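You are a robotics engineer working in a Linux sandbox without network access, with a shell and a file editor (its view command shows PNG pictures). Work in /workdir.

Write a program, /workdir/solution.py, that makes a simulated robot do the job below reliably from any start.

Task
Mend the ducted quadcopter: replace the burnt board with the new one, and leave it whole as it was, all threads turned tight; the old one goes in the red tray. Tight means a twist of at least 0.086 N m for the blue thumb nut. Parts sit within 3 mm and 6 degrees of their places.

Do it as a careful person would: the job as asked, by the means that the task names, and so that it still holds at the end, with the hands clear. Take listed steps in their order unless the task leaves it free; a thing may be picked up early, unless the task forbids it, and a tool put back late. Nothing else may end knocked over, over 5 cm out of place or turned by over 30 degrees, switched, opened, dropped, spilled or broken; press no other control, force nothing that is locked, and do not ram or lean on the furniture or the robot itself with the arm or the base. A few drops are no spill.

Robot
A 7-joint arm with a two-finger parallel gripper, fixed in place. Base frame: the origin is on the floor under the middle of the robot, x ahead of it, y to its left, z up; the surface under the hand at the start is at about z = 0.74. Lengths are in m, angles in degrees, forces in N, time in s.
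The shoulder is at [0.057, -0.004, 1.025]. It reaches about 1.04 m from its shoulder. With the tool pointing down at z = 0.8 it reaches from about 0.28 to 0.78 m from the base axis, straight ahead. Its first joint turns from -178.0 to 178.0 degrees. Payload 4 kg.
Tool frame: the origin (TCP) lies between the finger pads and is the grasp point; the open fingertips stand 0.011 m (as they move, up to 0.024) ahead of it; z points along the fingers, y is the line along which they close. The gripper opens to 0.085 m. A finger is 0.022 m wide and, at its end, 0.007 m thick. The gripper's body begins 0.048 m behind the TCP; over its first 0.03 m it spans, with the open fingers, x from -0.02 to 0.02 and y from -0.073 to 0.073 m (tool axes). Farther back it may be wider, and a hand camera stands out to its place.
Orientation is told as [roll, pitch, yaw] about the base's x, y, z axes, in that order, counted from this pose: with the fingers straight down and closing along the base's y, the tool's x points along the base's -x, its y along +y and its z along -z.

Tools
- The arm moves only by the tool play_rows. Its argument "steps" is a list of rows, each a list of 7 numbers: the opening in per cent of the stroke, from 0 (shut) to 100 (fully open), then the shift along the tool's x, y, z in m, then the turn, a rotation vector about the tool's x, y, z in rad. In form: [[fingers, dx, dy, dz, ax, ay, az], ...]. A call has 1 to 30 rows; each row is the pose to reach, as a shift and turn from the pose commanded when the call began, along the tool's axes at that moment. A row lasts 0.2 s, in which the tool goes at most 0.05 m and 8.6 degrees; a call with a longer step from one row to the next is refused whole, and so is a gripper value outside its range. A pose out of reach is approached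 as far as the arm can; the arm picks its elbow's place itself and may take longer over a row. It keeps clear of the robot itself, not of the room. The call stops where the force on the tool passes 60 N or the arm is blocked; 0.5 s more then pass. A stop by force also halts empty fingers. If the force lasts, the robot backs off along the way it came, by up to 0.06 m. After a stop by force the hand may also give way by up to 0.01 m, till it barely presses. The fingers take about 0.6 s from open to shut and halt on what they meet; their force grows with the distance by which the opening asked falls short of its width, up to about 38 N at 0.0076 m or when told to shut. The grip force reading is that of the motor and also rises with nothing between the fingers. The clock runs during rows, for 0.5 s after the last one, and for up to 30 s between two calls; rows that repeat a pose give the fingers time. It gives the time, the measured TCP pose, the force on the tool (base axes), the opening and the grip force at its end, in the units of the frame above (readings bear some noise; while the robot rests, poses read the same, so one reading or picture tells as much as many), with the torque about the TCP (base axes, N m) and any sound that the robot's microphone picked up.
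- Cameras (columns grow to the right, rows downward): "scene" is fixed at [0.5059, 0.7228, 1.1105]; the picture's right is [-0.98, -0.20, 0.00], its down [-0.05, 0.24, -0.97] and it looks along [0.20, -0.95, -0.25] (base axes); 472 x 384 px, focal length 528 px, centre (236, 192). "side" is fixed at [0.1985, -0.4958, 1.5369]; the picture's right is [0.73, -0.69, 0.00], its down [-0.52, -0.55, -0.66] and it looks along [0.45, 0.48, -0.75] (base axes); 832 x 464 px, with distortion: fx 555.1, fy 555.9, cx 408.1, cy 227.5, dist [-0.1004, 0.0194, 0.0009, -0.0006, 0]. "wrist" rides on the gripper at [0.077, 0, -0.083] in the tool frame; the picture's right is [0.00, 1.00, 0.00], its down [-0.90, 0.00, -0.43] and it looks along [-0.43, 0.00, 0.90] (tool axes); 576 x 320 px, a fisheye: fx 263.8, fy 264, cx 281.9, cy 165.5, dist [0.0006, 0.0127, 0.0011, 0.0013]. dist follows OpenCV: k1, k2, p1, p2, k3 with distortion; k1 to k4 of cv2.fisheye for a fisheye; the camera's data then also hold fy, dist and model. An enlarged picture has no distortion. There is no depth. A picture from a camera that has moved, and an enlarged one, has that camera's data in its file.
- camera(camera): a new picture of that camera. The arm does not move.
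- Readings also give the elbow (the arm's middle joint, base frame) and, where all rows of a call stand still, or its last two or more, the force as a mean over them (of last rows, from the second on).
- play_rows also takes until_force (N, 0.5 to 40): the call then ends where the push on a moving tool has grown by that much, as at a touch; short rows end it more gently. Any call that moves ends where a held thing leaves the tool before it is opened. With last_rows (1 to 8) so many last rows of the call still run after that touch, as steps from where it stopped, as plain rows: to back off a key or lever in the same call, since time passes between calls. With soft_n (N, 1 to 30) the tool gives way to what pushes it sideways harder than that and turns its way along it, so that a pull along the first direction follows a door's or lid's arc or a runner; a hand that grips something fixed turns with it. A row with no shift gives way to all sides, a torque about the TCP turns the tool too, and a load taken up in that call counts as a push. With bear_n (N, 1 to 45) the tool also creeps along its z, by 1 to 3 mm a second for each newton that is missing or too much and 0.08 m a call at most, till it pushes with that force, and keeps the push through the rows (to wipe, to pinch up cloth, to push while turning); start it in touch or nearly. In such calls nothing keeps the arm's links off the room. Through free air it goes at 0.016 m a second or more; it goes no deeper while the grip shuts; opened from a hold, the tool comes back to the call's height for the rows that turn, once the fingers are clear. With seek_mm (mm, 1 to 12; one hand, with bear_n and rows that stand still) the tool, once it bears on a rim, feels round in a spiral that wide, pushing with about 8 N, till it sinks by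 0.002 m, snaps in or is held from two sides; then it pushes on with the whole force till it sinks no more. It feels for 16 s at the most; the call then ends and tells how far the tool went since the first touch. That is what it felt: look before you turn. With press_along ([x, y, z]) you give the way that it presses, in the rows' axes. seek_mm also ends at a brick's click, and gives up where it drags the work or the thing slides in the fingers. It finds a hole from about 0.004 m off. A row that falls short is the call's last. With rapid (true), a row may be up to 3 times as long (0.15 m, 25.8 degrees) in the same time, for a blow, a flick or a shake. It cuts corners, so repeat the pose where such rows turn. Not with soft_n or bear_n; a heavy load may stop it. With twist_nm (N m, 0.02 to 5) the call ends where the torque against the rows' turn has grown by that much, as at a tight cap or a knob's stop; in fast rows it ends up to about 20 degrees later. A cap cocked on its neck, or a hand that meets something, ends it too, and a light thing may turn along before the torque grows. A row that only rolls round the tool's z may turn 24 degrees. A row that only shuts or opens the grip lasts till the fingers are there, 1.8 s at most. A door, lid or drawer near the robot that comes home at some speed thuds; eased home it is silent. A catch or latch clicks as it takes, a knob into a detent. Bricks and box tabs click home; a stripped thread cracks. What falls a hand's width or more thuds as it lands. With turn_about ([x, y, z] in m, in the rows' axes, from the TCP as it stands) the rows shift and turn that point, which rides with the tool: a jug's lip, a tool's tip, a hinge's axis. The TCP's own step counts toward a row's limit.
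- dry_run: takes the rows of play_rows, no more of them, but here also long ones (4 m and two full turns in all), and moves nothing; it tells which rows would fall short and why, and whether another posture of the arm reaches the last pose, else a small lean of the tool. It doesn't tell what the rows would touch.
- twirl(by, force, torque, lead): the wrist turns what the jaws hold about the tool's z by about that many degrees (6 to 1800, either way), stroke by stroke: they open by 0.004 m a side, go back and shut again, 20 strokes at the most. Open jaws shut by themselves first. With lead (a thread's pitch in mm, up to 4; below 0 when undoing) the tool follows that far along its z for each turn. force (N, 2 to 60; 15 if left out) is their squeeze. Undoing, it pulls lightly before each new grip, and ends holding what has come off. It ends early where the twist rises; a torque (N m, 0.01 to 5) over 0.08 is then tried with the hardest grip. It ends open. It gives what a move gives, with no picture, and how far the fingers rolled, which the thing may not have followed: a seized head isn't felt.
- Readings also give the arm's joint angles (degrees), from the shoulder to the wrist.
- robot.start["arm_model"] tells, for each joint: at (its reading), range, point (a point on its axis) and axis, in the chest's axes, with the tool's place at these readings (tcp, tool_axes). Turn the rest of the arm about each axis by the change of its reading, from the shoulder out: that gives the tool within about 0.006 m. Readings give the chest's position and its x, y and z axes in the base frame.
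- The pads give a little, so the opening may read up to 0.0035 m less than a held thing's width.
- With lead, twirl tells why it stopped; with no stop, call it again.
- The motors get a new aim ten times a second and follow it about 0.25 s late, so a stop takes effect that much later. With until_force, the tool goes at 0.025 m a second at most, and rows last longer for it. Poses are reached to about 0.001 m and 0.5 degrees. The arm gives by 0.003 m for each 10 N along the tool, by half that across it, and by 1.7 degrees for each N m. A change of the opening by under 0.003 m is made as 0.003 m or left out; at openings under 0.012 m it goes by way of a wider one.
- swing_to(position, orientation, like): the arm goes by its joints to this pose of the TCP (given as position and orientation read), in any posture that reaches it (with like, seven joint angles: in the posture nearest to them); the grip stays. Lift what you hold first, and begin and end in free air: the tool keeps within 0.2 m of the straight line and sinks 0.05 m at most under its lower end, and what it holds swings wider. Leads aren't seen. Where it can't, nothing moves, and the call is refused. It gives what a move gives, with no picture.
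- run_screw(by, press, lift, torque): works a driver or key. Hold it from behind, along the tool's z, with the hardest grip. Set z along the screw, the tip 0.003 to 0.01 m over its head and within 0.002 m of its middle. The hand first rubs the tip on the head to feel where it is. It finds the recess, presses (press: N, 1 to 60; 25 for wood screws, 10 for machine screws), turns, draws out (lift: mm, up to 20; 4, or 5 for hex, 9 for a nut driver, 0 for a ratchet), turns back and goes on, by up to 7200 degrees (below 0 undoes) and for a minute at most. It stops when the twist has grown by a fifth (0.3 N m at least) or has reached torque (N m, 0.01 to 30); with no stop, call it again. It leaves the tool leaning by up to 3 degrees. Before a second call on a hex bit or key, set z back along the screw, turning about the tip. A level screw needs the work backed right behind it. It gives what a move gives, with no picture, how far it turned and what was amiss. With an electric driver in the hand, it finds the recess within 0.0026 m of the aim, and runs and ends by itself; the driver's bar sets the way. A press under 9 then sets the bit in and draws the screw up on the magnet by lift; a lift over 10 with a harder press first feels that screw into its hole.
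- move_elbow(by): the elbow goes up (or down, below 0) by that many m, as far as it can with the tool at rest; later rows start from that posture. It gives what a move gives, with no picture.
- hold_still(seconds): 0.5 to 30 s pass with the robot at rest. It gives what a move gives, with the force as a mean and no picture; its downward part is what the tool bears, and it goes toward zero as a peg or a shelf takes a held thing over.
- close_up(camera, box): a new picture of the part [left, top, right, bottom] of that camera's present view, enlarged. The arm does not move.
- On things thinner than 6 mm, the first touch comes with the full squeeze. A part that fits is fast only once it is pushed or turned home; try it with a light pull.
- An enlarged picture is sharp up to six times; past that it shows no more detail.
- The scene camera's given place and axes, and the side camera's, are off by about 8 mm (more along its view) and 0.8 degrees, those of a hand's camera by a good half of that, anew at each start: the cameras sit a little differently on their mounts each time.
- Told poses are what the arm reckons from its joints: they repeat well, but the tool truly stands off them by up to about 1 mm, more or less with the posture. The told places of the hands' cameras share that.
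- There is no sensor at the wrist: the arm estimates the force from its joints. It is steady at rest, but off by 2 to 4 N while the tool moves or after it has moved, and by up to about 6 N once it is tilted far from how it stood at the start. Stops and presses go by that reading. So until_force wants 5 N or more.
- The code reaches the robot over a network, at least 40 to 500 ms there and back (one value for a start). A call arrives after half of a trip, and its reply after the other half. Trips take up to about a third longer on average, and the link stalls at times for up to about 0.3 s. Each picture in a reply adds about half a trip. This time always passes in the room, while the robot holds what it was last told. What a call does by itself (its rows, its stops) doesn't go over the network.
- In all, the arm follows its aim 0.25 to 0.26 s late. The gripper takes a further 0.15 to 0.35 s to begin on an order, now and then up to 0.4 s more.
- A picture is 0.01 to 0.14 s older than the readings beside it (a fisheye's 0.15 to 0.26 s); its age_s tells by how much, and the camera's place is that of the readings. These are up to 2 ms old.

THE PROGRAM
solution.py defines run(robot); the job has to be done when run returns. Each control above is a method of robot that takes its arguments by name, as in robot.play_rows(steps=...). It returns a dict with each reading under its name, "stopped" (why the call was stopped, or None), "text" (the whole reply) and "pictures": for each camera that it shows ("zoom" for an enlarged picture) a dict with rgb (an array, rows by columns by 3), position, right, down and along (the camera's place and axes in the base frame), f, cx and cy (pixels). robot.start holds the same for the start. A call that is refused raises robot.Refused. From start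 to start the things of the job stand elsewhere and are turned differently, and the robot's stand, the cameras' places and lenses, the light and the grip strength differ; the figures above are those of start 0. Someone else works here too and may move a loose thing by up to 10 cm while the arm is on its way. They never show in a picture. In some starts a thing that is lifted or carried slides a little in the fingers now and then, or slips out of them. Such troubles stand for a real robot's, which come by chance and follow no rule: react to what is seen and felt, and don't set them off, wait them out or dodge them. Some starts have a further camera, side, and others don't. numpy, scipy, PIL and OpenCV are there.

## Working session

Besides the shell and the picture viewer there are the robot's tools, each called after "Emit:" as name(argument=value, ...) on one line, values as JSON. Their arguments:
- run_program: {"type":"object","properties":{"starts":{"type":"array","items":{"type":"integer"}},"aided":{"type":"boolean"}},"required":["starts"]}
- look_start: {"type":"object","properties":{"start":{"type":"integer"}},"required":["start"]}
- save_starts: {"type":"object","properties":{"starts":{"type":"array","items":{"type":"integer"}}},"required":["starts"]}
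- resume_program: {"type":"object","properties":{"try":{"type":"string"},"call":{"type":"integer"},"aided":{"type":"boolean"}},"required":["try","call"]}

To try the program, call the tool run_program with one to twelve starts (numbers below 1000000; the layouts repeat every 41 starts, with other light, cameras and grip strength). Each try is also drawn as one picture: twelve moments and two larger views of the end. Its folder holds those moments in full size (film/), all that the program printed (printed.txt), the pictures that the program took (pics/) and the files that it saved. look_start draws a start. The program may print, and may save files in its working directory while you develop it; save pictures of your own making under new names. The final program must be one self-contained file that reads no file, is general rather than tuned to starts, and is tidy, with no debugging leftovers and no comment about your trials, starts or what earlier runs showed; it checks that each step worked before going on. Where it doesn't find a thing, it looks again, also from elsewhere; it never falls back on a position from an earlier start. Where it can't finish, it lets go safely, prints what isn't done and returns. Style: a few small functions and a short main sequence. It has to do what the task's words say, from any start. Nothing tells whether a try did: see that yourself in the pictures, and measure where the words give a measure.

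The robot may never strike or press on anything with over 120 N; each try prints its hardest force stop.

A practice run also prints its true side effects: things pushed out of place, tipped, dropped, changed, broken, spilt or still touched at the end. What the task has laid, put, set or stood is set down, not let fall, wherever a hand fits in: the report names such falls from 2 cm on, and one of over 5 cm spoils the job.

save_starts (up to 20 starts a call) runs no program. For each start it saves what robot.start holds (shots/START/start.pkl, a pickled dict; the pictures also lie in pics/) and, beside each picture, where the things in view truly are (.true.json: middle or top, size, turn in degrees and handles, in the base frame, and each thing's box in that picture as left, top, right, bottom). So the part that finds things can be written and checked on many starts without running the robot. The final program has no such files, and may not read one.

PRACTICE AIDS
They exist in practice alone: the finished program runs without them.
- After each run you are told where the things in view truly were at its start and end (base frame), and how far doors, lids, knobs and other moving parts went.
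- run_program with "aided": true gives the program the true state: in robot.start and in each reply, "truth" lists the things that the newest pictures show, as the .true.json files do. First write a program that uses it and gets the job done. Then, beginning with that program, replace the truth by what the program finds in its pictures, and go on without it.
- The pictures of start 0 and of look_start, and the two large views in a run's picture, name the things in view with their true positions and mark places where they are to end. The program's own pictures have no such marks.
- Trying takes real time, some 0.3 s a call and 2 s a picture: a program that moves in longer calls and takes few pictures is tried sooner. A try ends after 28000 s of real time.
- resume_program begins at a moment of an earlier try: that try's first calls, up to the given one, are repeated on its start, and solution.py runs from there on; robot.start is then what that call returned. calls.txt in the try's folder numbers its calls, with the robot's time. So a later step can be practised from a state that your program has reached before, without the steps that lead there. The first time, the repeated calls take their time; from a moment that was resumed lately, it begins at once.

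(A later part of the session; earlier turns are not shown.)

View /tmp/s.png

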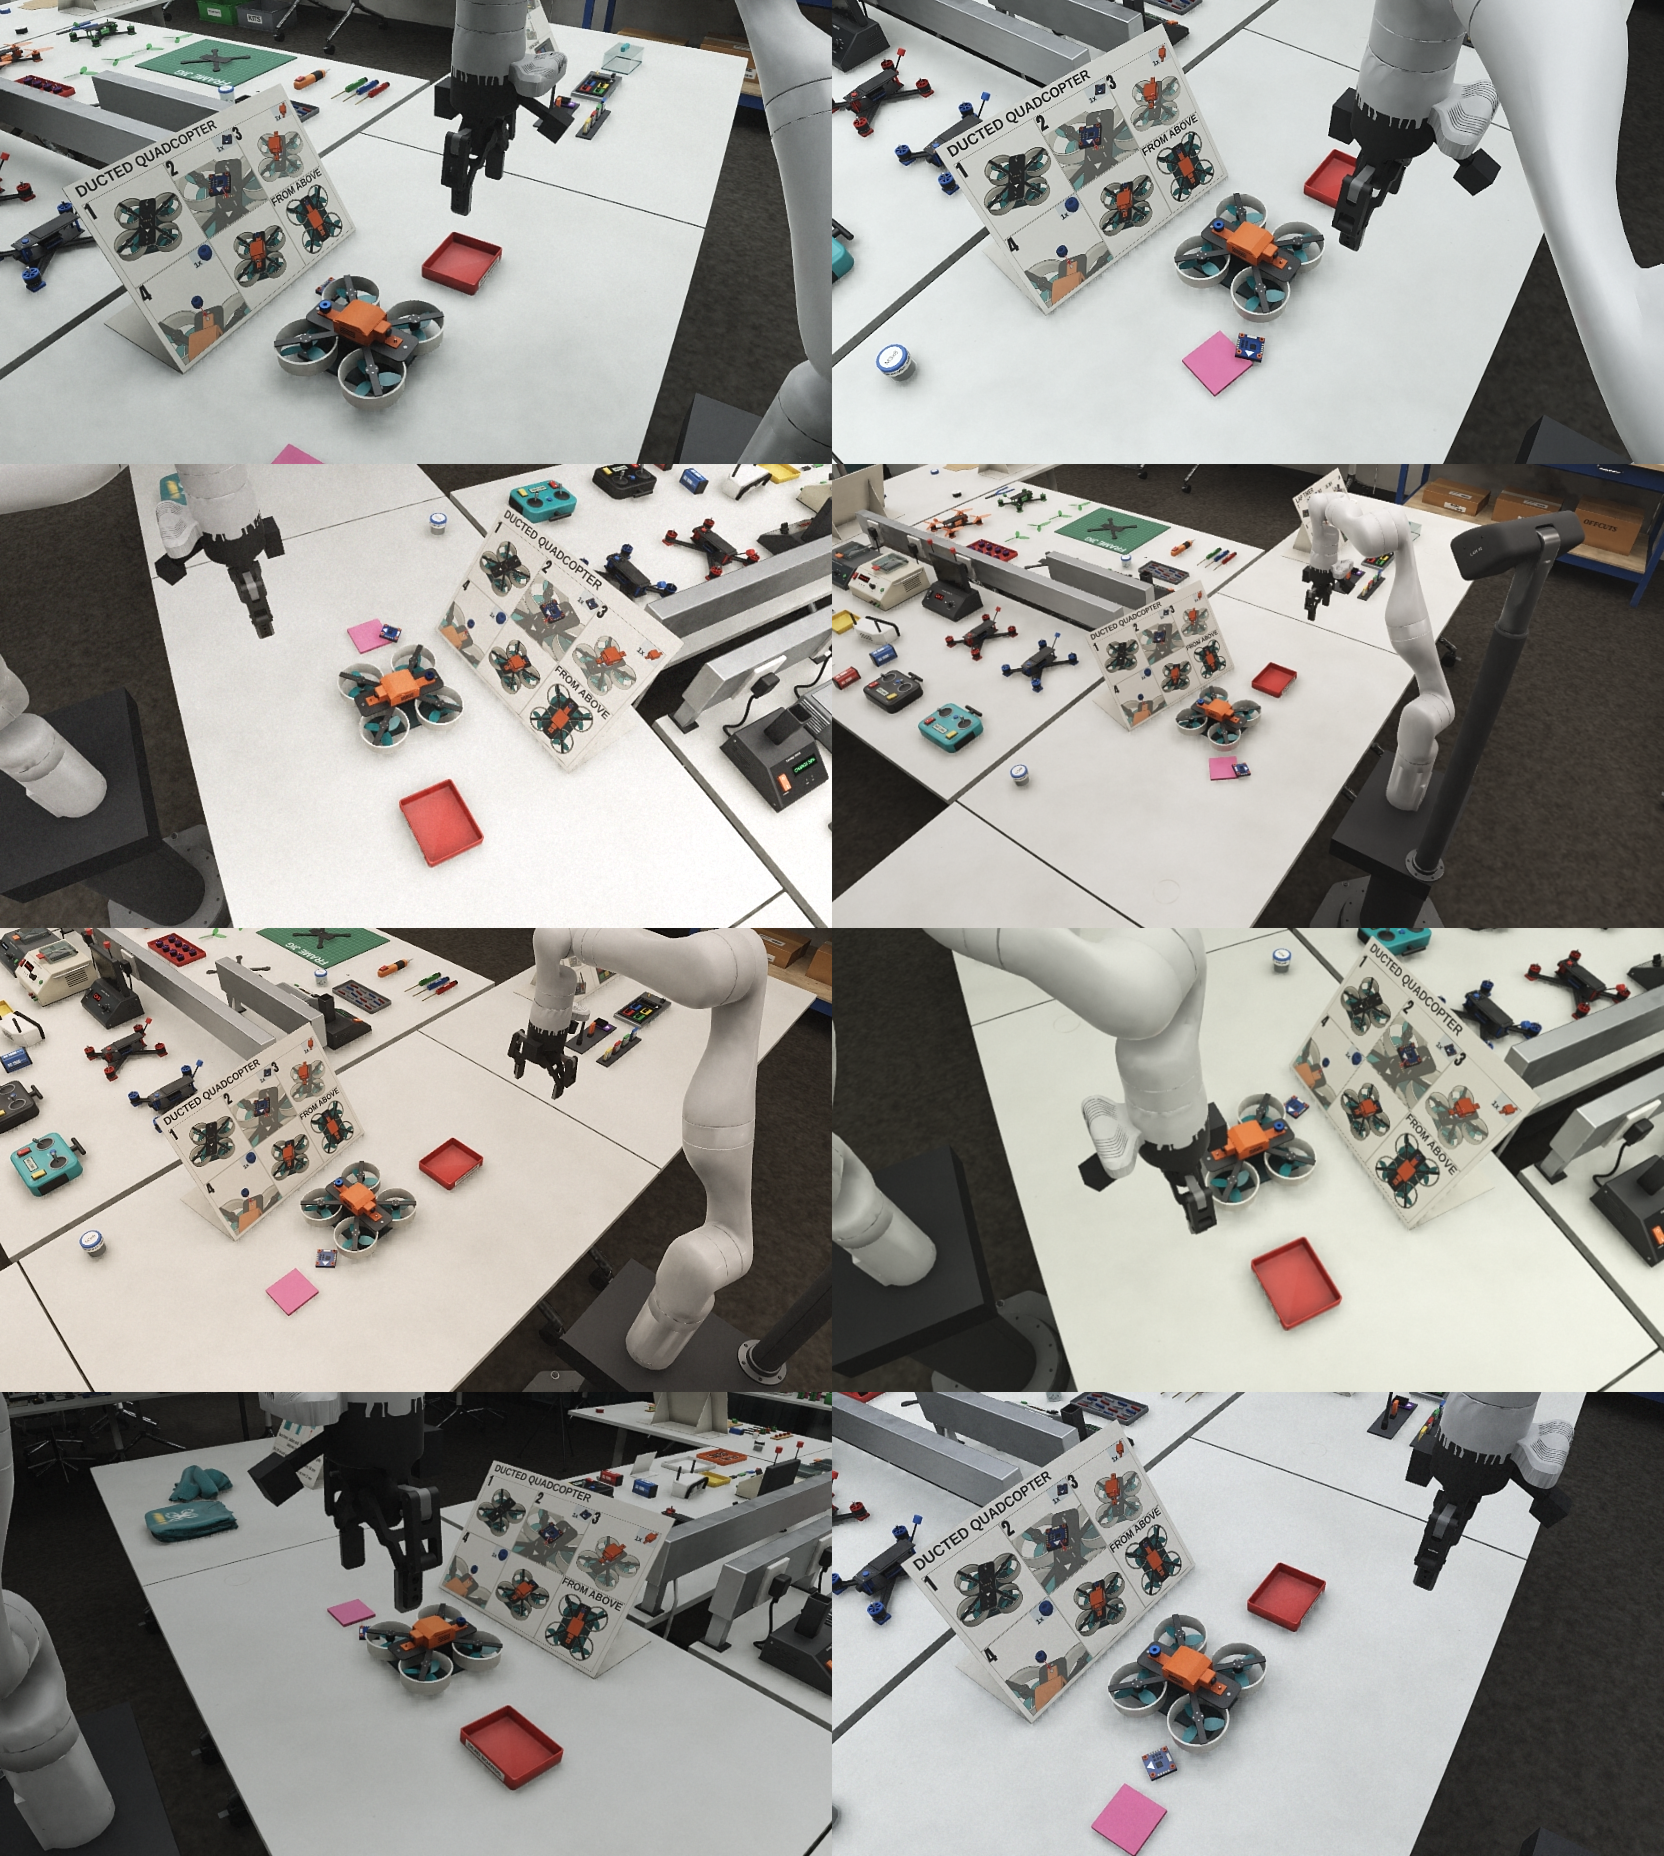

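```bash
mkdir -p /workdir/dev; cd /workdir; cat > dev/base.py <<'EOF'
import numpy as np, cv2, pickle, json
from scipy.spatial.transform import Rotation as Rot
R0 = np.diag([-1., 1., -1.])
def rot_of(rpy): return Rot.from_euler('xyz', rpy, degrees=True).as_matrix() @ R0
def rpy_of(R): return Rot.from_matrix(R @ R0).as_euler('xyz', degrees=True)
class Arm:
    def __init__(s, robot):
        s.r = robot; s.last = robot.start; s.grip = min(100, robot.start['grip_width']/0.085*100)
    @property
    def p(s): return np.array(s.last['position'])
    @property
    def R(s): return rot_of(s.last['orientation'])
    def call(s, name, **k):
        r = getattr(s.r, name)(**k)
        if 'position' in r: s.last = r
        return r
    def move(s, p=None, R=None, grip=None, step=0.04, ang=8, hold=0, **k):
        p = s.p if p is None else np.array(p, float); R = s.R if R is None else R
        if grip is not None: s.grip = grip
        while True:
            d = s.R.T @ (p - s.p); w = Rot.from_matrix(s.R.T @ R).as_rotvec()
            n = int(max(1, np.ceil(np.linalg.norm(d)/step), np.ceil(np.degrees(np.linalg.norm(w))/ang)))
            rows = [[float(s.grip), *map(float, d*(i+1)/n), *map(float, w*(i+1)/n)] for i in range(n)]
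            rows += [rows[-1]]*hold
            r = s.call('play_rows', steps=rows[:30], **k)
            if n <= 30 or r['stopped']: return r
def show(tag, r):
    print(tag, 't', r.get('clock'), 'p', r.get('position'), 'o', r.get('orientation'), 'F', r.get('force'), 'T', r.get('wrist_torque'), 'w', r.get('grip_width'), r.get('gripper_force'), 'stop', r.get('stopped'), list(r.get('pictures', {})))
def fish_project(pic, P):
    P = np.atleast_2d(P) - pic['position']
    x, y, z = P @ pic['right'], P @ pic['down'], P @ pic['along']
    if pic.get('model') == 'fisheye':
        r = np.hypot(x, y) + 1e-12; th = np.arctan2(r, z); k = pic['dist']
        td = th*(1+k[0]*th**2+k[1]*th**4+k[2]*th**6+k[3]*th**8)
        return np.c_[pic['cx']+pic['f']*td*x/r, pic['cy']+pic['fy']*td*y/r]
    return np.c_[pic['cx']+pic['f']*x/z, pic['cy']+pic.get('fy', pic['f'])*y/z]
def zoom_at(arm, P, half, cam='wrist'):
    R, p = arm.R, arm.p
    w = arm.r.start['pictures']['wrist']; R_0 = rot_of(arm.r.start['orientation']); p0 = np.array(arm.r.start['position'])
    M = R @ R_0.T
    pic = dict(w); pic['position'] = p + M @ (w['position']-p0)
    for k in ('right','down','along'): pic[k] = M @ w[k]
    u, v = fish_project(pic, P)[0]
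    box = [int(max(0,u-half)), int(max(0,v-half)), int(min(576,u+half)), int(min(320,v+half))]
    return arm.call('close_up', camera='wrist', box=box)
def dump(name, r):
    pickle.dump(dict(r), open(name+'.pkl','wb'))
def truth(r):
    return {t['name']: t for t in r.get('truth', [])}
EOF
cat > dev/e1.py <<'EOF'
def run(robot):
    a = Arm(robot)
    print(robot.start.get('truth'))
    r = robot.close_up(camera='side', box=[385, 0, 610, 240]); print(r['text']); print({k:(v if k!='rgb' else v.shape) for k,v in r['pictures']['zoom'].items()})
    r = a.move([0.62,-0.065,1.0], rot_of([0,-35,0])); show('a', r); print(r['text'])
    r = a.call('camera', camera='wrist'); print(r['text'])
    for P in ([0.83,0.08,0.82],[0.83,-0.05,0.82],[0.83,-0.18,0.82],[0.89,0.08,0.93],[0.89,-0.05,0.93],[0.89,-0.18,0.93]):
        r = zoom_at(a, P, 60); print({k:(v if k!='rgb' else v.shape) for k,v in r['pictures']['zoom'].items()})
    r = a.move([0.67,-0.065,0.90], rot_of([0,0,0])); show('b', r)
    r = a.call('camera', camera='wrist')
    r = zoom_at(a, [0.663,-0.065,0.8], 150)
    r = zoom_at(a, [0.61,-0.065,0.79], 50)
    r = zoom_at(a, [0.722,-0.065,0.8], 40)
    r = a.move([0.67,-0.05,0.87], rot_of([0,0,-90])); show('c', r)
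    r = a.call('camera', camera='wrist')
    r = zoom_at(a, [0.663,-0.065,0.8], 150)
    r = zoom_at(a, [0.61,-0.065,0.79], 50)
    r = zoom_at(a, [0.722,-0.065,0.8], 40)
    r = a.move([0.686,0.10,0.87], rot_of([0,0,0])); show('d', r)
    r = zoom_at(a, [0.686,0.071,0.744], 48)
    r = robot.close_up(camera='scene', box=[150, 235, 310, 345])
EOF
cat dev/base.py dev/e1.py > solution.py
```

```text
(no output)
```

Emit:
run_program(starts=[0], aided=true)

```text
start 0: the program ran to its end; ended at 16 s after 22 calls; force stops 0; side effects: none; picture: runs/003_start0/film.png
truly, at the start (base frame, m): new board middle [0.686, 0.071, 0.744], turned 150.0 degrees; orange canopy middle [0.663, -0.065, 0.802], turned -90.0 degrees; blue thumb nut middle [0.722, -0.065, 0.797], turned -90.0 degrees; red tray top [0.62, -0.315, 0.743], turned -90.0 degrees; antistatic pad middle [0.61, 0.155, 0.744], turned -90.0 degrees
truly, at the end (base frame, m): new board middle [0.686, 0.071, 0.744], turned 150.0 degrees; orange canopy middle [0.663, -0.065, 0.802], turned -90.0 degrees; blue thumb nut middle [0.722, -0.065, 0.797], turned -90.0 degrees; red tray top [0.62, -0.315, 0.743], turned -90.0 degrees; antistatic pad middle [0.61, 0.155, 0.744], turned -90.0 degrees; leaflet middle [0.923, 0.044, 0.873], turned -93.0 degrees; sealed screw pot middle [0.98, 0.395, 0.762], turned -80.0 degrees; red tray middle [0.62, -0.315, 0.752], turned -90.0 degrees
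[0.2, -34.4, 0.2] F [1.6, -0.6, 2.8] T [-0.14, 0.32, 0.17] w 0.0851 0.0 stop None []
clock: 2.0
position: [0.6195, -0.0642, 0.9998]
orientation: [0.2, -34.4, 0.2]
force: [1.6, -0.6, 2.8]
wrist_torque: [-0.14, 0.32, 0.17]
grip_width: 0.0851
gripper_force: 0.0
joint angles: [-48.8, 27.3, -55.1, 104.2, 42.8, 29.5, 151.8]
elbow: [0.178, -0.1469, 1.401]
joints allow a turn about the tool's z of: [360.0, -40.0]
chest position: [-0.0002, 0.0001, 1.0249]
chest axes: [[1.0, 0.0, 0.0], [0.0, 1.0, 0.0], [0.0, 0.0, 1.0]]
taken
{'position': array([ 0.5087, -0.0656,  1.0238]), 'right': array([-0.004 ,  1.    ,  0.0031]), 'down': array([ 4.903e-01, -8.000e-04,  8.715e-01]), 'along': array([ 0.8715,  0.005 , -0.4903]), 'f': 1049.8, 'cx': -136.6, 'cy': 342.6, 'age_s': 0.18, 'rgb': (576, 576, 3)}
{'position': array([ 0.5085, -0.0657,  1.0238]), 'right': array([-0.0042,  1.    ,  0.0028]), 'down': array([ 4.904e-01, -5.000e-04,  8.715e-01]), 'along': array([ 0.8715,  0.0051, -0.4904]), 'f': 1211.9, 'cx': 242.7, 'cy': 344.9, 'age_s': 0.153, 'rgb': (576, 576, 3)}
{'position': array([ 0.5085, -0.0656,  1.0238]), 'right': array([-0.0044,  1.    ,  0.0028]), 'down': array([ 4.905e-01, -3.000e-04,  8.714e-01]), 'along': array([ 0.8714,  0.0052, -0.4905]), 'f': 1098.1, 'cx': 654.8, 'cy': 343.5, 'age_s': 0.183, 'rgb': (576, 576, 3)}
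{'position': array([ 0.5085, -0.0656,  1.0238]), 'right': array([-0.0044,  1.    ,  0.0028]), 'down': array([ 4.906e-01, -3.000e-04,  8.714e-01]), 'along': array([ 0.8714,  0.0053, -0.4905]), 'f': 967.2, 'cx': -122.1, 'cy': -28.7, 'age_s': 0.156, 'rgb': (576, 576, 3)}
{'position': array([ 0.5085, -0.0656,  1.0238]), 'right': array([-0.0044,  1.    ,  0.0029]), 'down': array([ 4.906e-01, -4.000e-04,  8.714e-01]), 'along': array([ 0.8714,  0.0053, -0.4906]), 'f': 1116.6, 'cx': 248.2, 'cy': -57.3, 'age_s': 0.163, 'rgb': (576, 576, 3)}
{'position': array([ 0.5085, -0.0656,  1.0238]), 'right': array([-0.0044,  1.    ,  0.0029]), 'down': array([ 4.907e-01, -4.000e-04,  8.714e-01]), 'along': array([ 0.8714,  0.0053, -0.4906]), 'f': 1018.4, 'cx': 645.2, 'cy': -41.8, 'age_s': 0.17, 'rgb': (576, 576, 3)}
b t 6.0 p [0.6725, -0.0667, 0.9015] o [0.0, -0.4, -0.2] F [3.3, 0.2, 1.8] T [-0.16, 0.23, 0.06] w 0.0851 0.1 stop None []
c t 10.5 p [0.6693, -0.0489, 0.8696] o [0.0, -0.3, -90.1] F [3.1, 0.5, -0.6] T [-0.09, 0.45, 0.02] w 0.0851 0.1 stop None []
d t 14.9 p [0.686, 0.0996, 0.87] o [0.1, -0.3, 0.1] F [1.2, 1.5, 1.9] T [-0.24, 0.02, -0.02] w 0.0851 0.1 stop None []
```

```bash
cd /workdir; ls runs runs/003_start0 runs/003_start0/pics; cat runs/003_start0/calls.txt; head -c 2500 runs/003_start0/printed.txt
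```

```text
runs:
003_start0

runs/003_start0:
calls.txt
film
film.png
pics
printed.txt
solution.py

runs/003_start0/pics:
000_scene.json
000_scene.png
000_side.json
000_side.png
000_wrist.json
000_wrist.png
001_zoom.json
001_zoom.png
003_wrist.json
003_wrist.png
004_zoom.json
004_zoom.png
005_zoom.json
005_zoom.png
006_zoom.json
006_zoom.png
007_zoom.json
007_zoom.png
008_zoom.json
008_zoom.png
009_zoom.json
009_zoom.png
012_wrist.json
012_wrist.png
013_zoom.json
013_zoom.png
014_zoom.json
014_zoom.png
015_zoom.json
015_zoom.png
017_wrist.json
017_wrist.png
018_zoom.json
018_zoom.png
019_zoom.json
019_zoom.png
021_zoom.json
021_zoom.png
023_zoom.json
023_zoom.png
024_zoom.json
024_zoom.png
1 0.1 s close_up
2 2.0 s play_rows
3 2.2 s camera
4 2.5 s close_up
5 2.9 s close_up
6 3.2 s close_up
7 3.5 s close_up
8 3.9 s close_up
9 4.2 s close_up
10 6.0 s play_rows
11 6.3 s camera
12 6.6 s close_up
13 6.9 s close_up
14 7.2 s close_up
15 10.5 s play_rows
16 10.7 s camera
17 11.0 s close_up
18 11.3 s close_up
19 11.7 s close_up
20 14.9 s play_rows
21 15.1 s close_up
22 15.5 s close_up
[{'name': 'new board', 'centre': [0.686, 0.071, 0.744], 'size': [0.04, 0.04, 0.009], 'yaw': 150.0, 'tilt': 0, 'foot_top_z': [0.74, 0.749]}, {'name': 'orange canopy', 'centre': [0.663, -0.065, 0.802], 'size': [0.051, 0.136, 0.03], 'yaw': -90.0, 'tilt': 0, 'foot_top_z': [0.787, 0.817]}, {'name': 'blue thumb nut', 'centre': [0.722, -0.065, 0.797], 'size': [0.018, 0.018, 0.014], 'yaw': -90.0, 'tilt': 0, 'foot_top_z': [0.79, 0.804]}, {'name': 'red tray', 'top': [0.62, -0.315, 0.743], 'size': [0.108, 0.088], 'yaw': -90.0}, {'name': 'antistatic pad', 'centre': [0.61, 0.155, 0.744], 'size': [0.075, 0.075, 0.008], 'yaw': -90.0, 'tilt': 0, 'foot_top_z': [0.74, 0.748]}]
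1.86 times; it has an f, cx and cy of its own
{'position': array([ 0.1985, -0.4958,  1.5369]), 'right': array([ 0.7257, -0.688 ,  0.    ]), 'down': array([-0.517 , -0.5453, -0.6598]), 'along': array([ 0.4539,  0.4788, -0.7515]), 'f': 1034.5, 'cx': 243.4, 'cy': 437.2, 'age_s': 0.117, 'rgb': (461, 832, 3)}
a t 2.0 p [0.6195, -0.0642, 0.9998] o [0.2, -34.4, 0.2] F [1.6, -0.6, 2.8] T [-0.14, 0.32, 0.17] w 0.0851 0.0 stop None []
clock: 2.0
position: [0.6195, -0.0642, 0.9998]
orientation: [0.2, -34.4, 0.2]
force: [1.6, -0.6, 2.8]
wrist_torque: [-0.14, 0.32, 0.17]
grip_width: 0.0851
gripper_force: 0.0
joint angles: [-48.8, 27.3, -55.1, 104.2, 42.8, 29.5, 151.8]
elbow: [0.178, -0.1469, 1.401]
joints allow a turn about the tool's z of: [360.0, -40.0]
chest position: [-0.0002, 0.0001, 1.0249]
chest axes: [[1.0, 0.0, 0.0], [0.0, 1.0, 0.0], [0.0, 0.0, 1.0]]
taken
{'position': array([ 0.5087, -0.0656,  1.0238]), 'right': array([-0.004 ,  1.    ,  0.0031]), 'down': array([ 4.903e-01, -8.000e-04,  8.715e-01]), 'along': array([ 0.8715,  0.005 , -0.4903]), 'f': 1049.8, 'cx': -136.6, 'cy': 342.6, 'age_s': 0.18, 'rgb': (576, 576, 3)}
{'position': array([ 0.5085, -0.0657,  1.0238]), 'right': array([-0.0042,  1.    ,  0.0028]), 'down': array([ 4.904e-01, -5.000e-04,  8.715e-01]), 'along': array([ 0.8715,  0.0051, -0.4904]), 'f': 1211.9, 'cx': 242.7, 'cy': 344.9, 'age_s': 0.153, 'rgb': (576, 576, 3)}
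{'position': array([ 0.5085, -0.0656,  1.0238]), 'right': array([-0.0044,  1.    ,  0.0028]), 'down': array([ 4.905e-01, -3.000e-04,  8.714e-01]), 'along': array([ 0.8714,  0.0052, -0.4905]), 'f': 1098.1, 'cx': 654.8, 'cy': 343.5, 'age_s': 0.183, 'rgb': (576, 576, 3)}
{'position': array([ 0.5085, -0.0656,  1.0238]), 'right': array([-0.0044,  1.    ,  0.0028]), 'down': array([ 4.906e-01, -3.000e-04,  8.714e-01]), 'along': arra
```

```bash
cd /workdir; cat > dev/mont.py <<'EOF'
import sys, numpy as np
from PIL import Image, ImageDraw
def mont(files, out, cols=3, size=576):
    ims=[]
    for f in files:
        im=Image.open(f).convert('RGB'); s=size/max(im.size); im=im.resize((int(im.size[0]*s),int(im.size[1]*s)),Image.LANCZOS)
        ImageDraw.Draw(im).text((4,4),'/'.join(f.split('/')[-3:]).replace('/pics',''),fill=(0,255,0)); ims.append(im)
    h=max(i.size[1] for i in ims); rows=(len(ims)+cols-1)//cols
    g=Image.new('RGB',(cols*size,rows*h))
    for k,i in enumerate(ims): g.paste(i,((k%cols)*size,(k//cols)*h))
    g.save(out)
if __name__=='__main__':
    mont(sys.argv[4:], sys.argv[1], int(sys.argv[2]), int(sys.argv[3]))
EOF
P=runs/003_start0/pics
python3 - <<'EOF'
from PIL import Image
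P='/workdir/runs/003_start0/pics/'
g=Image.new('RGB',(576*3,576*2))
for k,n in enumerate([7,8,9,4,5,6]):
    g.paste(Image.open(P+f'{n:03d}_zoom.png').rotate(180),((k%3)*576,(k//3)*576))
g.save('/tmp/a.png')
EOF
python3 dev/mont.py /tmp/b.png 3 576 $P/013_zoom.png $P/014_zoom.png $P/015_zoom.png $P/018_zoom.png $P/019_zoom.png $P/021_zoom.png $P/023_zoom.png $P/024_zoom.png $P/012_wrist.png
```

```text
(no output)
```

View /tmp/a.png

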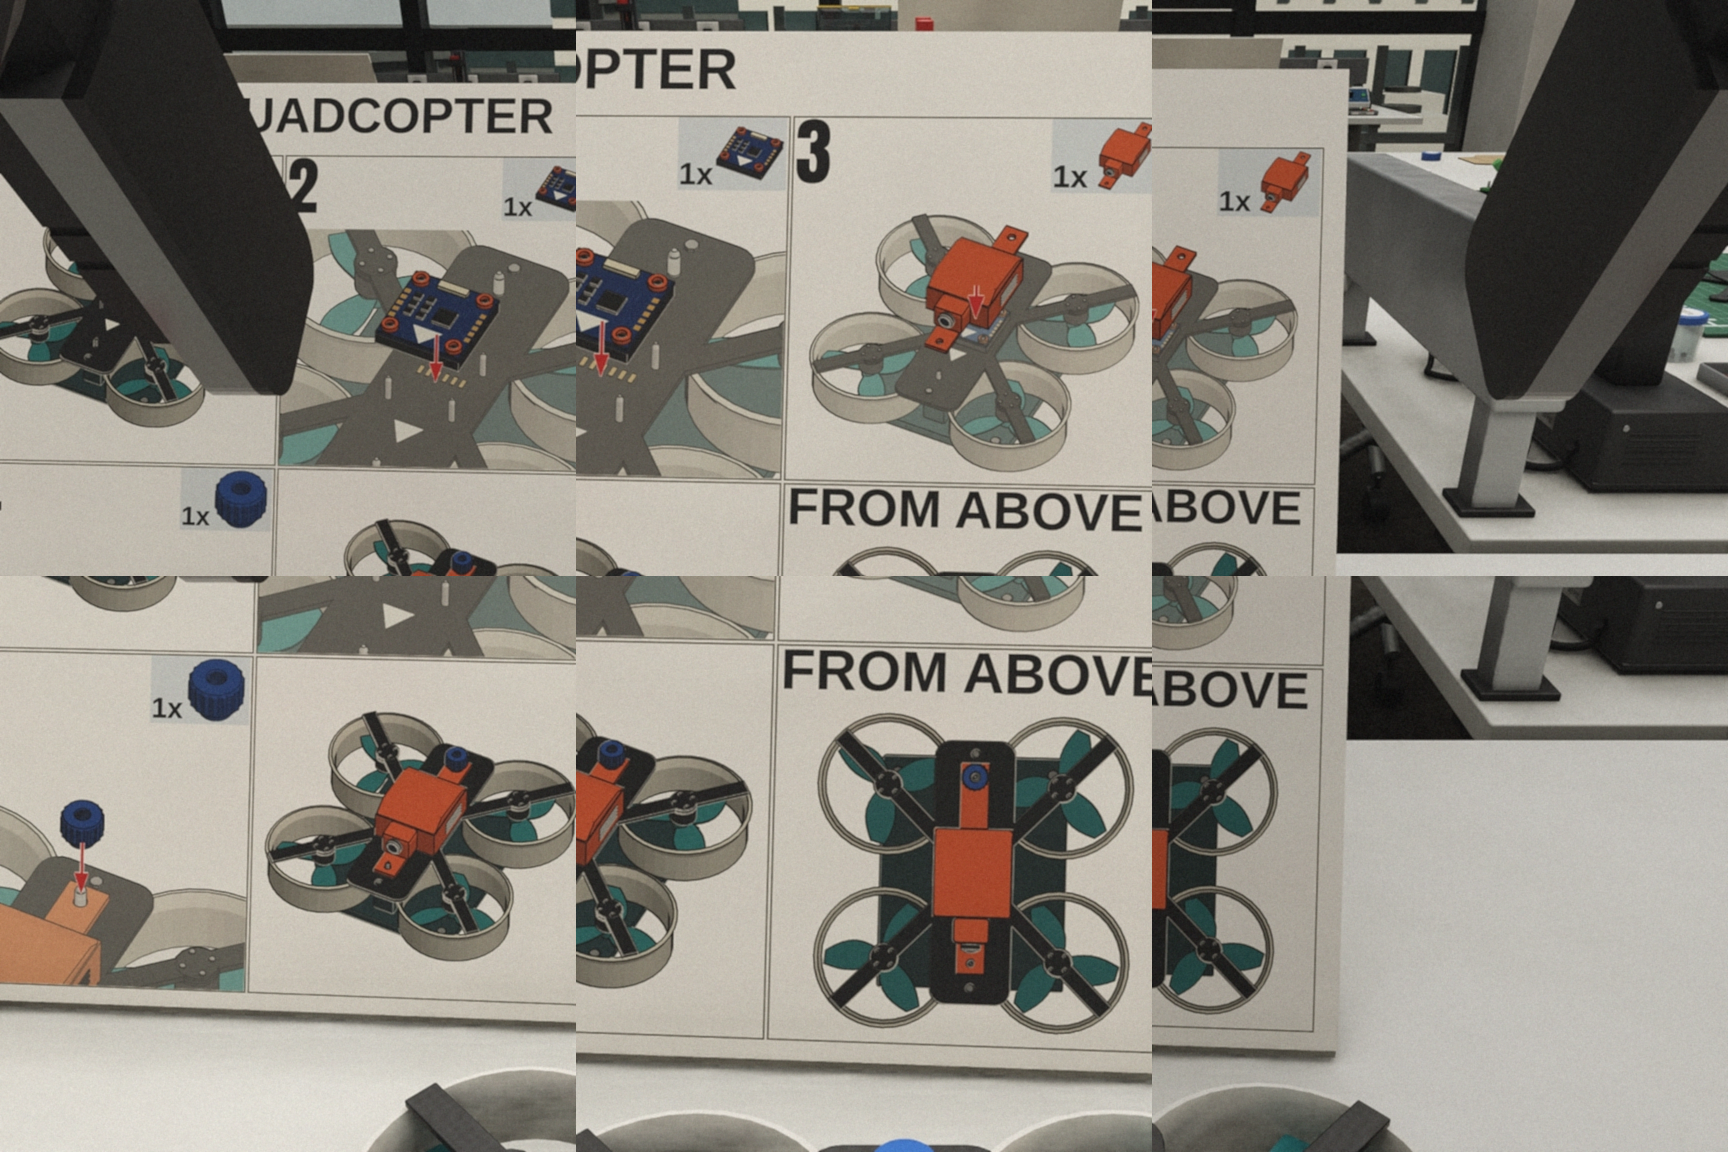

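View /tmp/b.png

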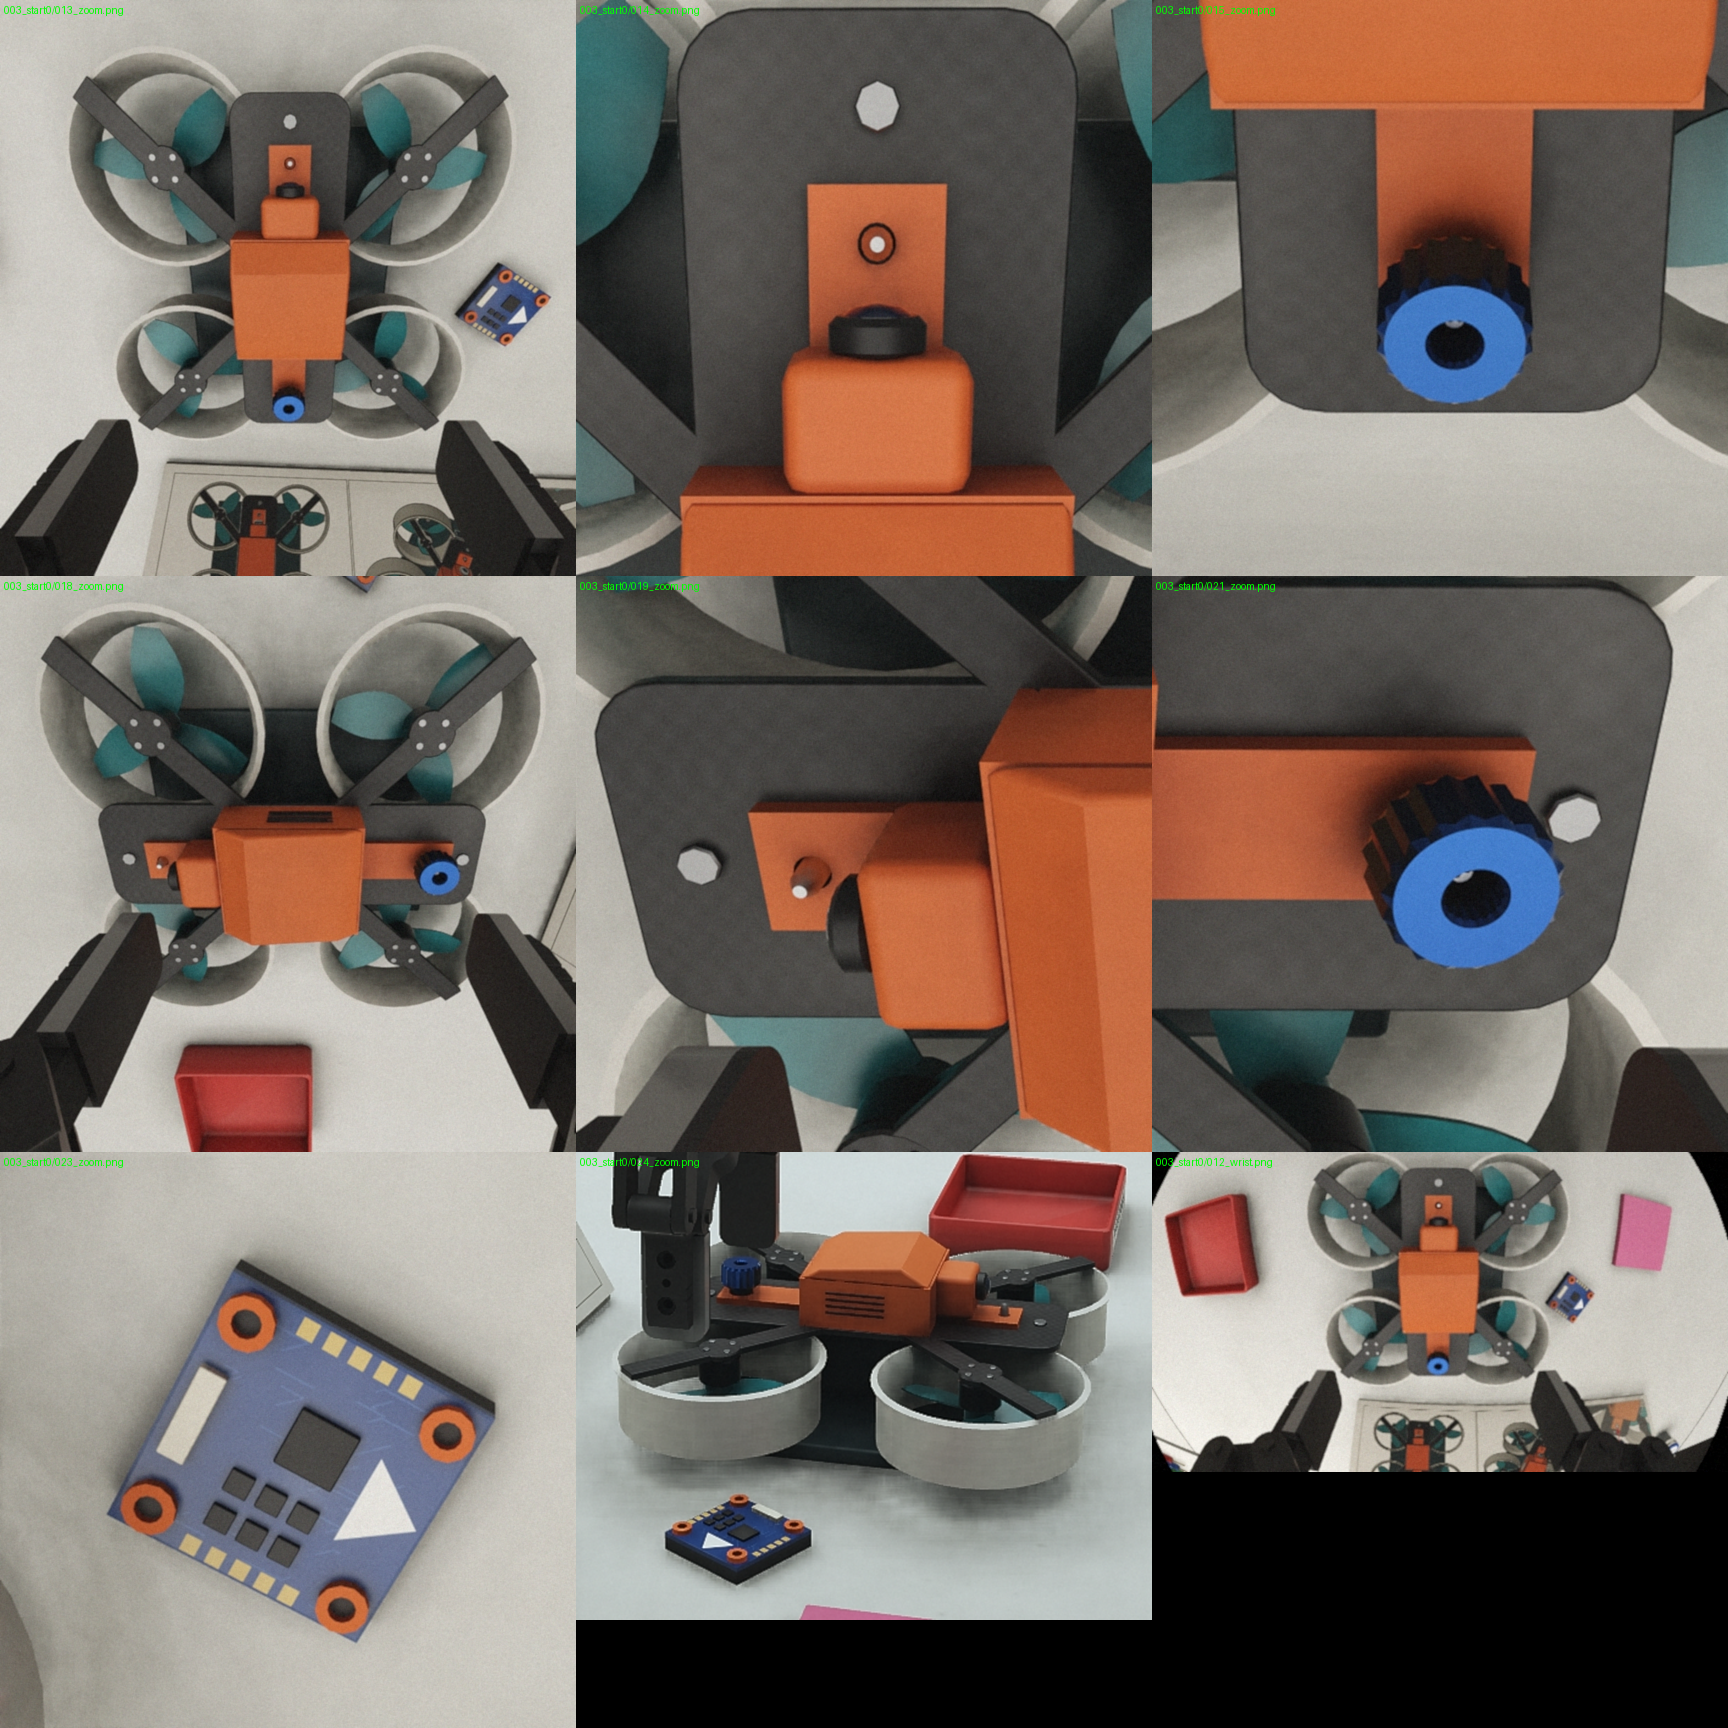

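```bash
cd /workdir; cat > dev/base.py <<'EOF'
import numpy as np, cv2, pickle, json
from scipy.spatial.transform import Rotation as Rot
np.set_printoptions(precision=4, suppress=True, linewidth=150)
R0 = np.diag([-1., 1., -1.])
def rot_of(rpy): return Rot.from_euler('xyz', rpy, degrees=True).as_matrix() @ R0
def rpy_of(R): return Rot.from_matrix(R @ R0).as_euler('xyz', degrees=True)
CAM = dict(position=np.array([0.077,0,-0.083]), right=np.array([0,1.,0]), down=np.array([-0.9022,0,-0.4314]), along=np.array([-0.4314,0,0.9022]), f=264,fy=264,cx=282,cy=165.5,dist=[0,0.0127,0,0],model='fisheye')
class Arm:
    def __init__(s, robot):
        s.r = robot; s.last = robot.start; s.grip = min(100, robot.start['grip_width']/0.085*100); s.sync(); s.n = 0
    def sync(s): s.cp, s.cR = s.p, s.R
    @property
    def p(s): return np.array(s.last['position'])
    @property
    def R(s): return rot_of(s.last['orientation'])
    def call(s, name, **k):
        r = getattr(s.r, name)(**k)
        if 'position' in r: s.last = r
        for c, pic in r.get('pictures', {}).items():
            s.n += 1
            pickle.dump(dict(pic, tcp=s.p, R=s.R, name=c, width=s.last['grip_width'], truth=r.get('truth')), open(f'p{s.n:03d}.pkl', 'wb'))
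        if name in ('twirl', 'swing_to') or r.get('stopped'): s.sync()
        return r
    def move(s, p=None, R=None, grip=None, step=0.04, ang=8, hold=0, **k):
        p = s.cp if p is None else np.array(p, float); R = s.cR if R is None else R
        if grip is not None: s.grip = grip
        while True:
            d = s.cR.T @ (p - s.cp); w = Rot.from_matrix(s.cR.T @ R).as_rotvec()
            n = int(max(1, np.ceil(np.linalg.norm(d)/step), np.ceil(np.degrees(np.linalg.norm(w))/ang)))
            rows = [[float(s.grip), *map(float, d*(i+1)/n), *map(float, w*(i+1)/n)] for i in range(n)]
            rows += [rows[-1]]*hold
            rows = rows[:30]; e = np.array(rows[-1])
            s.cp, s.cR = s.cp + s.cR @ e[1:4], s.cR @ Rot.from_rotvec(e[4:]).as_matrix()
            r = s.call('play_rows', steps=rows, **k)
            if n <= 30 or r['stopped']: return r
def show(tag, r):
    print(tag, 't', r.get('clock'), 'p', r.get('position'), 'o', r.get('orientation'), 'F', r.get('force'), 'T', r.get('wrist_torque'), 'w', r.get('grip_width'), r.get('gripper_force'), 'stop', r.get('stopped'))
    known = ('clock','position','orientation','force','wrist_torque','grip_width','gripper_force','joint','elbow','chest')
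    for l in r['text'].split('\n'):
        if not l.startswith(known): print('    >', l)
def fish_project(pic, P):
    P = np.atleast_2d(P) - pic['position']
    x, y, z = P @ pic['right'], P @ pic['down'], P @ pic['along']
    if pic.get('model') == 'fisheye':
        r = np.hypot(x, y) + 1e-12; th = np.arctan2(r, z); k = pic['dist']
        td = th*(1+k[0]*th**2+k[1]*th**4+k[2]*th**6+k[3]*th**8)
        return np.c_[pic['cx']+pic['f']*td*x/r, pic['cy']+pic['fy']*td*y/r]
    return np.c_[pic['cx']+pic['f']*x/z, pic['cy']+pic.get('fy', pic['f'])*y/z]
def zoom_at(arm, P, half, halfv=None):
    u, v = fish_project(CAM, arm.R.T @ (np.array(P) - arm.p))[0]; hv = halfv or half
    box = [int(max(0,u-half)), int(max(0,v-hv)), int(min(576,u+half)), int(min(320,v+hv))]
    return arm.call('close_up', camera='wrist', box=box)
def truth(r):
    return {t['name']: t for t in r.get('truth', [])}
def tr(r):
    for t in r.get('truth', []):
        if 'centre' in t and t['name'] not in ('leaflet','antistatic pad','red tray','sealed screw pot'): print('     T', t['name'], t['centre'], t['yaw'], t['tilt'], t['size'], t['foot_top_z'])
EOF
cat > dev/e2.py <<'EOF'
def run(robot):
    a = Arm(robot)
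    D = rot_of([0,0,0])
    # fingertip reach
    for g in (100, 75, 60, 47, 21, 0):
        r = a.move([0.47,0.04,0.775], D, grip=g, hold=3); show(f'above {g}', r)
        r = a.move([0.47,0.04,0.745], D, step=0.002, until_force=6); show(f'touch {g}', r)
        r = a.call('hold_still', seconds=0.5); show('  still', r)
    r = a.move([0.47,0.04,0.88], D, grip=45); show('up', r)
    r = a.move([0.722,-0.065,0.88], D, grip=45); show('over', r)
    r = a.move(hold=2); show('again', r)
    r = a.move([0.722,-0.065,0.84], D, grip=45); show('over', r)
    r = a.move([0.722,-0.065,0.818], D, step=0.005, until_force=8); show('at', r)
    zoom_at(a, [0.722,-0.065,0.8], 60)
    r = a.move(grip=0, hold=3); show('shut', r)
    zoom_at(a, [0.722,-0.065,0.8], 60)
    for k in range(3):
        r = a.call('twirl', by=-720, lead=-1.0, force=30); show('twirl', r); print(r['joint angles'], [ (k,v) for k,v in r.items() if k not in ('text','pictures','truth')])
        r = zoom_at(a, [0.722,-0.065,0.8], 60); tr(r)
        if a.last['grip_width'] < 0.02: break
    a.call('close_up', camera='scene', box=[150, 205, 310, 315])
EOF
cat dev/base.py dev/e2.py > solution.py
```

```text
(no output)
```

Emit:
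run_program(starts=[0], aided=true)

```text
start 0: the program ran to its end; ended at 256 s after 33 calls; force stops 0; side effects: none; picture: runs/004_start0/film.png
truly, at the start (base frame, m): new board middle [0.686, 0.071, 0.744], turned 150.0 degrees; orange canopy middle [0.663, -0.065, 0.802], turned -90.0 degrees; blue thumb nut middle [0.722, -0.065, 0.797], turned -90.0 degrees; red tray top [0.62, -0.315, 0.743], turned -90.0 degrees; antistatic pad middle [0.61, 0.155, 0.744], turned -90.0 degrees
truly, at the end (base frame, m): new board middle [0.686, 0.071, 0.744], turned 150.0 degrees; orange canopy middle [0.663, -0.065, 0.802], turned -90.0 degrees; blue thumb nut middle [0.722, -0.065, 0.802], turned -123.0 degrees; red tray top [0.62, -0.315, 0.743], turned -90.0 degrees; leaflet middle [0.923, 0.044, 0.873], turned -93.0 degrees; antistatic pad middle [0.61, 0.155, 0.744], turned -90.0 degrees; red tray middle [0.62, -0.315, 0.752], turned -90.0 degrees
st position', [-0.0002, 0.0001, 1.0249]), ('chest axes', [[1.0, 0.0, 0.0], [0.0, 1.0, 0.0], [0.0, 0.0, 1.0]]), ('fingers rolled', -710.0), ('strokes', 5)]
     T new board [0.686, 0.071, 0.744] 150.0 0 [0.04, 0.04, 0.009] [0.74, 0.749]
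     T orange canopy [0.663, -0.065, 0.802] -90.0 0 [0.051, 0.136, 0.03] [0.787, 0.817]
     T blue thumb nut [0.722, -0.065, 0.799] -102.0 0 [0.018, 0.018, 0.014] [0.792, 0.806]
twirl t 186.0 p [0.7225, -0.0648, 0.8216] o [-0.3, 0.1, -9.8] F [3.6, 0.4, 1.1] T [-0.13, 0.43, 0.05] w 0.0276 0.0 stop None
    > mean force: [3.45, 0.44, 1.11]
    > fingers rolled: -720.0
    > strokes: 5
[-15.4, 64.2, -30.5, 46.5, 28.5, 75.0, 163.1] [('stopped', None), ('clock', 186.0), ('position', [0.7225, -0.0648, 0.8216]), ('orientation', [-0.3, 0.1, -9.8]), ('force', [3.6, 0.4, 1.1]), ('mean force', [3.45, 0.44, 1.11]), ('wrist_torque', [-0.13, 0.43, 0.05]), ('grip_width', 0.0276), ('gripper_force', 0.0), ('joint angles', [-15.4, 64.2, -30.5, 46.5, 28.5, 75.0, 163.1]), ('elbow', [0.422, -0.1059, 1.211]), ('chest position', [-0.0002, 0.0001, 1.0249]), ('chest axes', [[1.0, 0.0, 0.0], [0.0, 1.0, 0.0], [0.0, 0.0, 1.0]]), ('fingers rolled', -720.0), ('strokes', 5)]
     T new board [0.686, 0.071, 0.744] 150.0 0 [0.04, 0.04, 0.009] [0.74, 0.749]
     T orange canopy [0.663, -0.065, 0.802] -90.0 0 [0.051, 0.136, 0.03] [0.787, 0.817]
     T blue thumb nut [0.722, -0.065, 0.8] -108.0 0 [0.018, 0.018, 0.014] [0.793, 0.807]
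twirl t 255.6 p [0.7223, -0.0647, 0.8237] o [-0.3, -0.2, -10.0] F [0.7, 2.3, 0.3] T [-0.35, 0.16, 0.19] w 0.0268 0.1 stop None
    > mean force: [0.84, 2.21, 0.31]
    > fingers rolled: -720.0
    > strokes: 5
[-15.4, 63.7, -30.1, 47.0, 28.1, 74.5, 162.9] [('stopped', None), ('clock', 255.6), ('position', [0.7223, -0.0647, 0.8237]), ('orientation', [-0.3, -0.2, -10.0]), ('force', [0.7, 2.3, 0.3]), ('mean force', [0.84, 2.21, 0.31]), ('wrist_torque', [-0.35, 0.16, 0.19]), ('grip_width', 0.0268), ('gripper_force', 0.1), ('joint angles', [-15.4, 63.7, -30.1, 47.0, 28.1, 74.5, 162.9]), ('elbow', [0.4211, -0.106, 1.2142]), ('chest position', [-0.0002, 0.0001, 1.0249]), ('chest axes', [[1.0, 0.0, 0.0], [0.0, 1.0, 0.0], [0.0, 0.0, 1.0]]), ('fingers rolled', -720.0), ('strokes', 5)]
     T new board [0.686, 0.071, 0.744] 150.0 0 [0.04, 0.04, 0.009] [0.74, 0.749]
     T orange canopy [0.663, -0.065, 0.802] -90.0 0 [0.051, 0.136, 0.03] [0.787, 0.817]
     T blue thumb nut [0.722, -0.065, 0.802] -123.0 0 [0.018, 0.018, 0.014] [0.795, 0.809]
```

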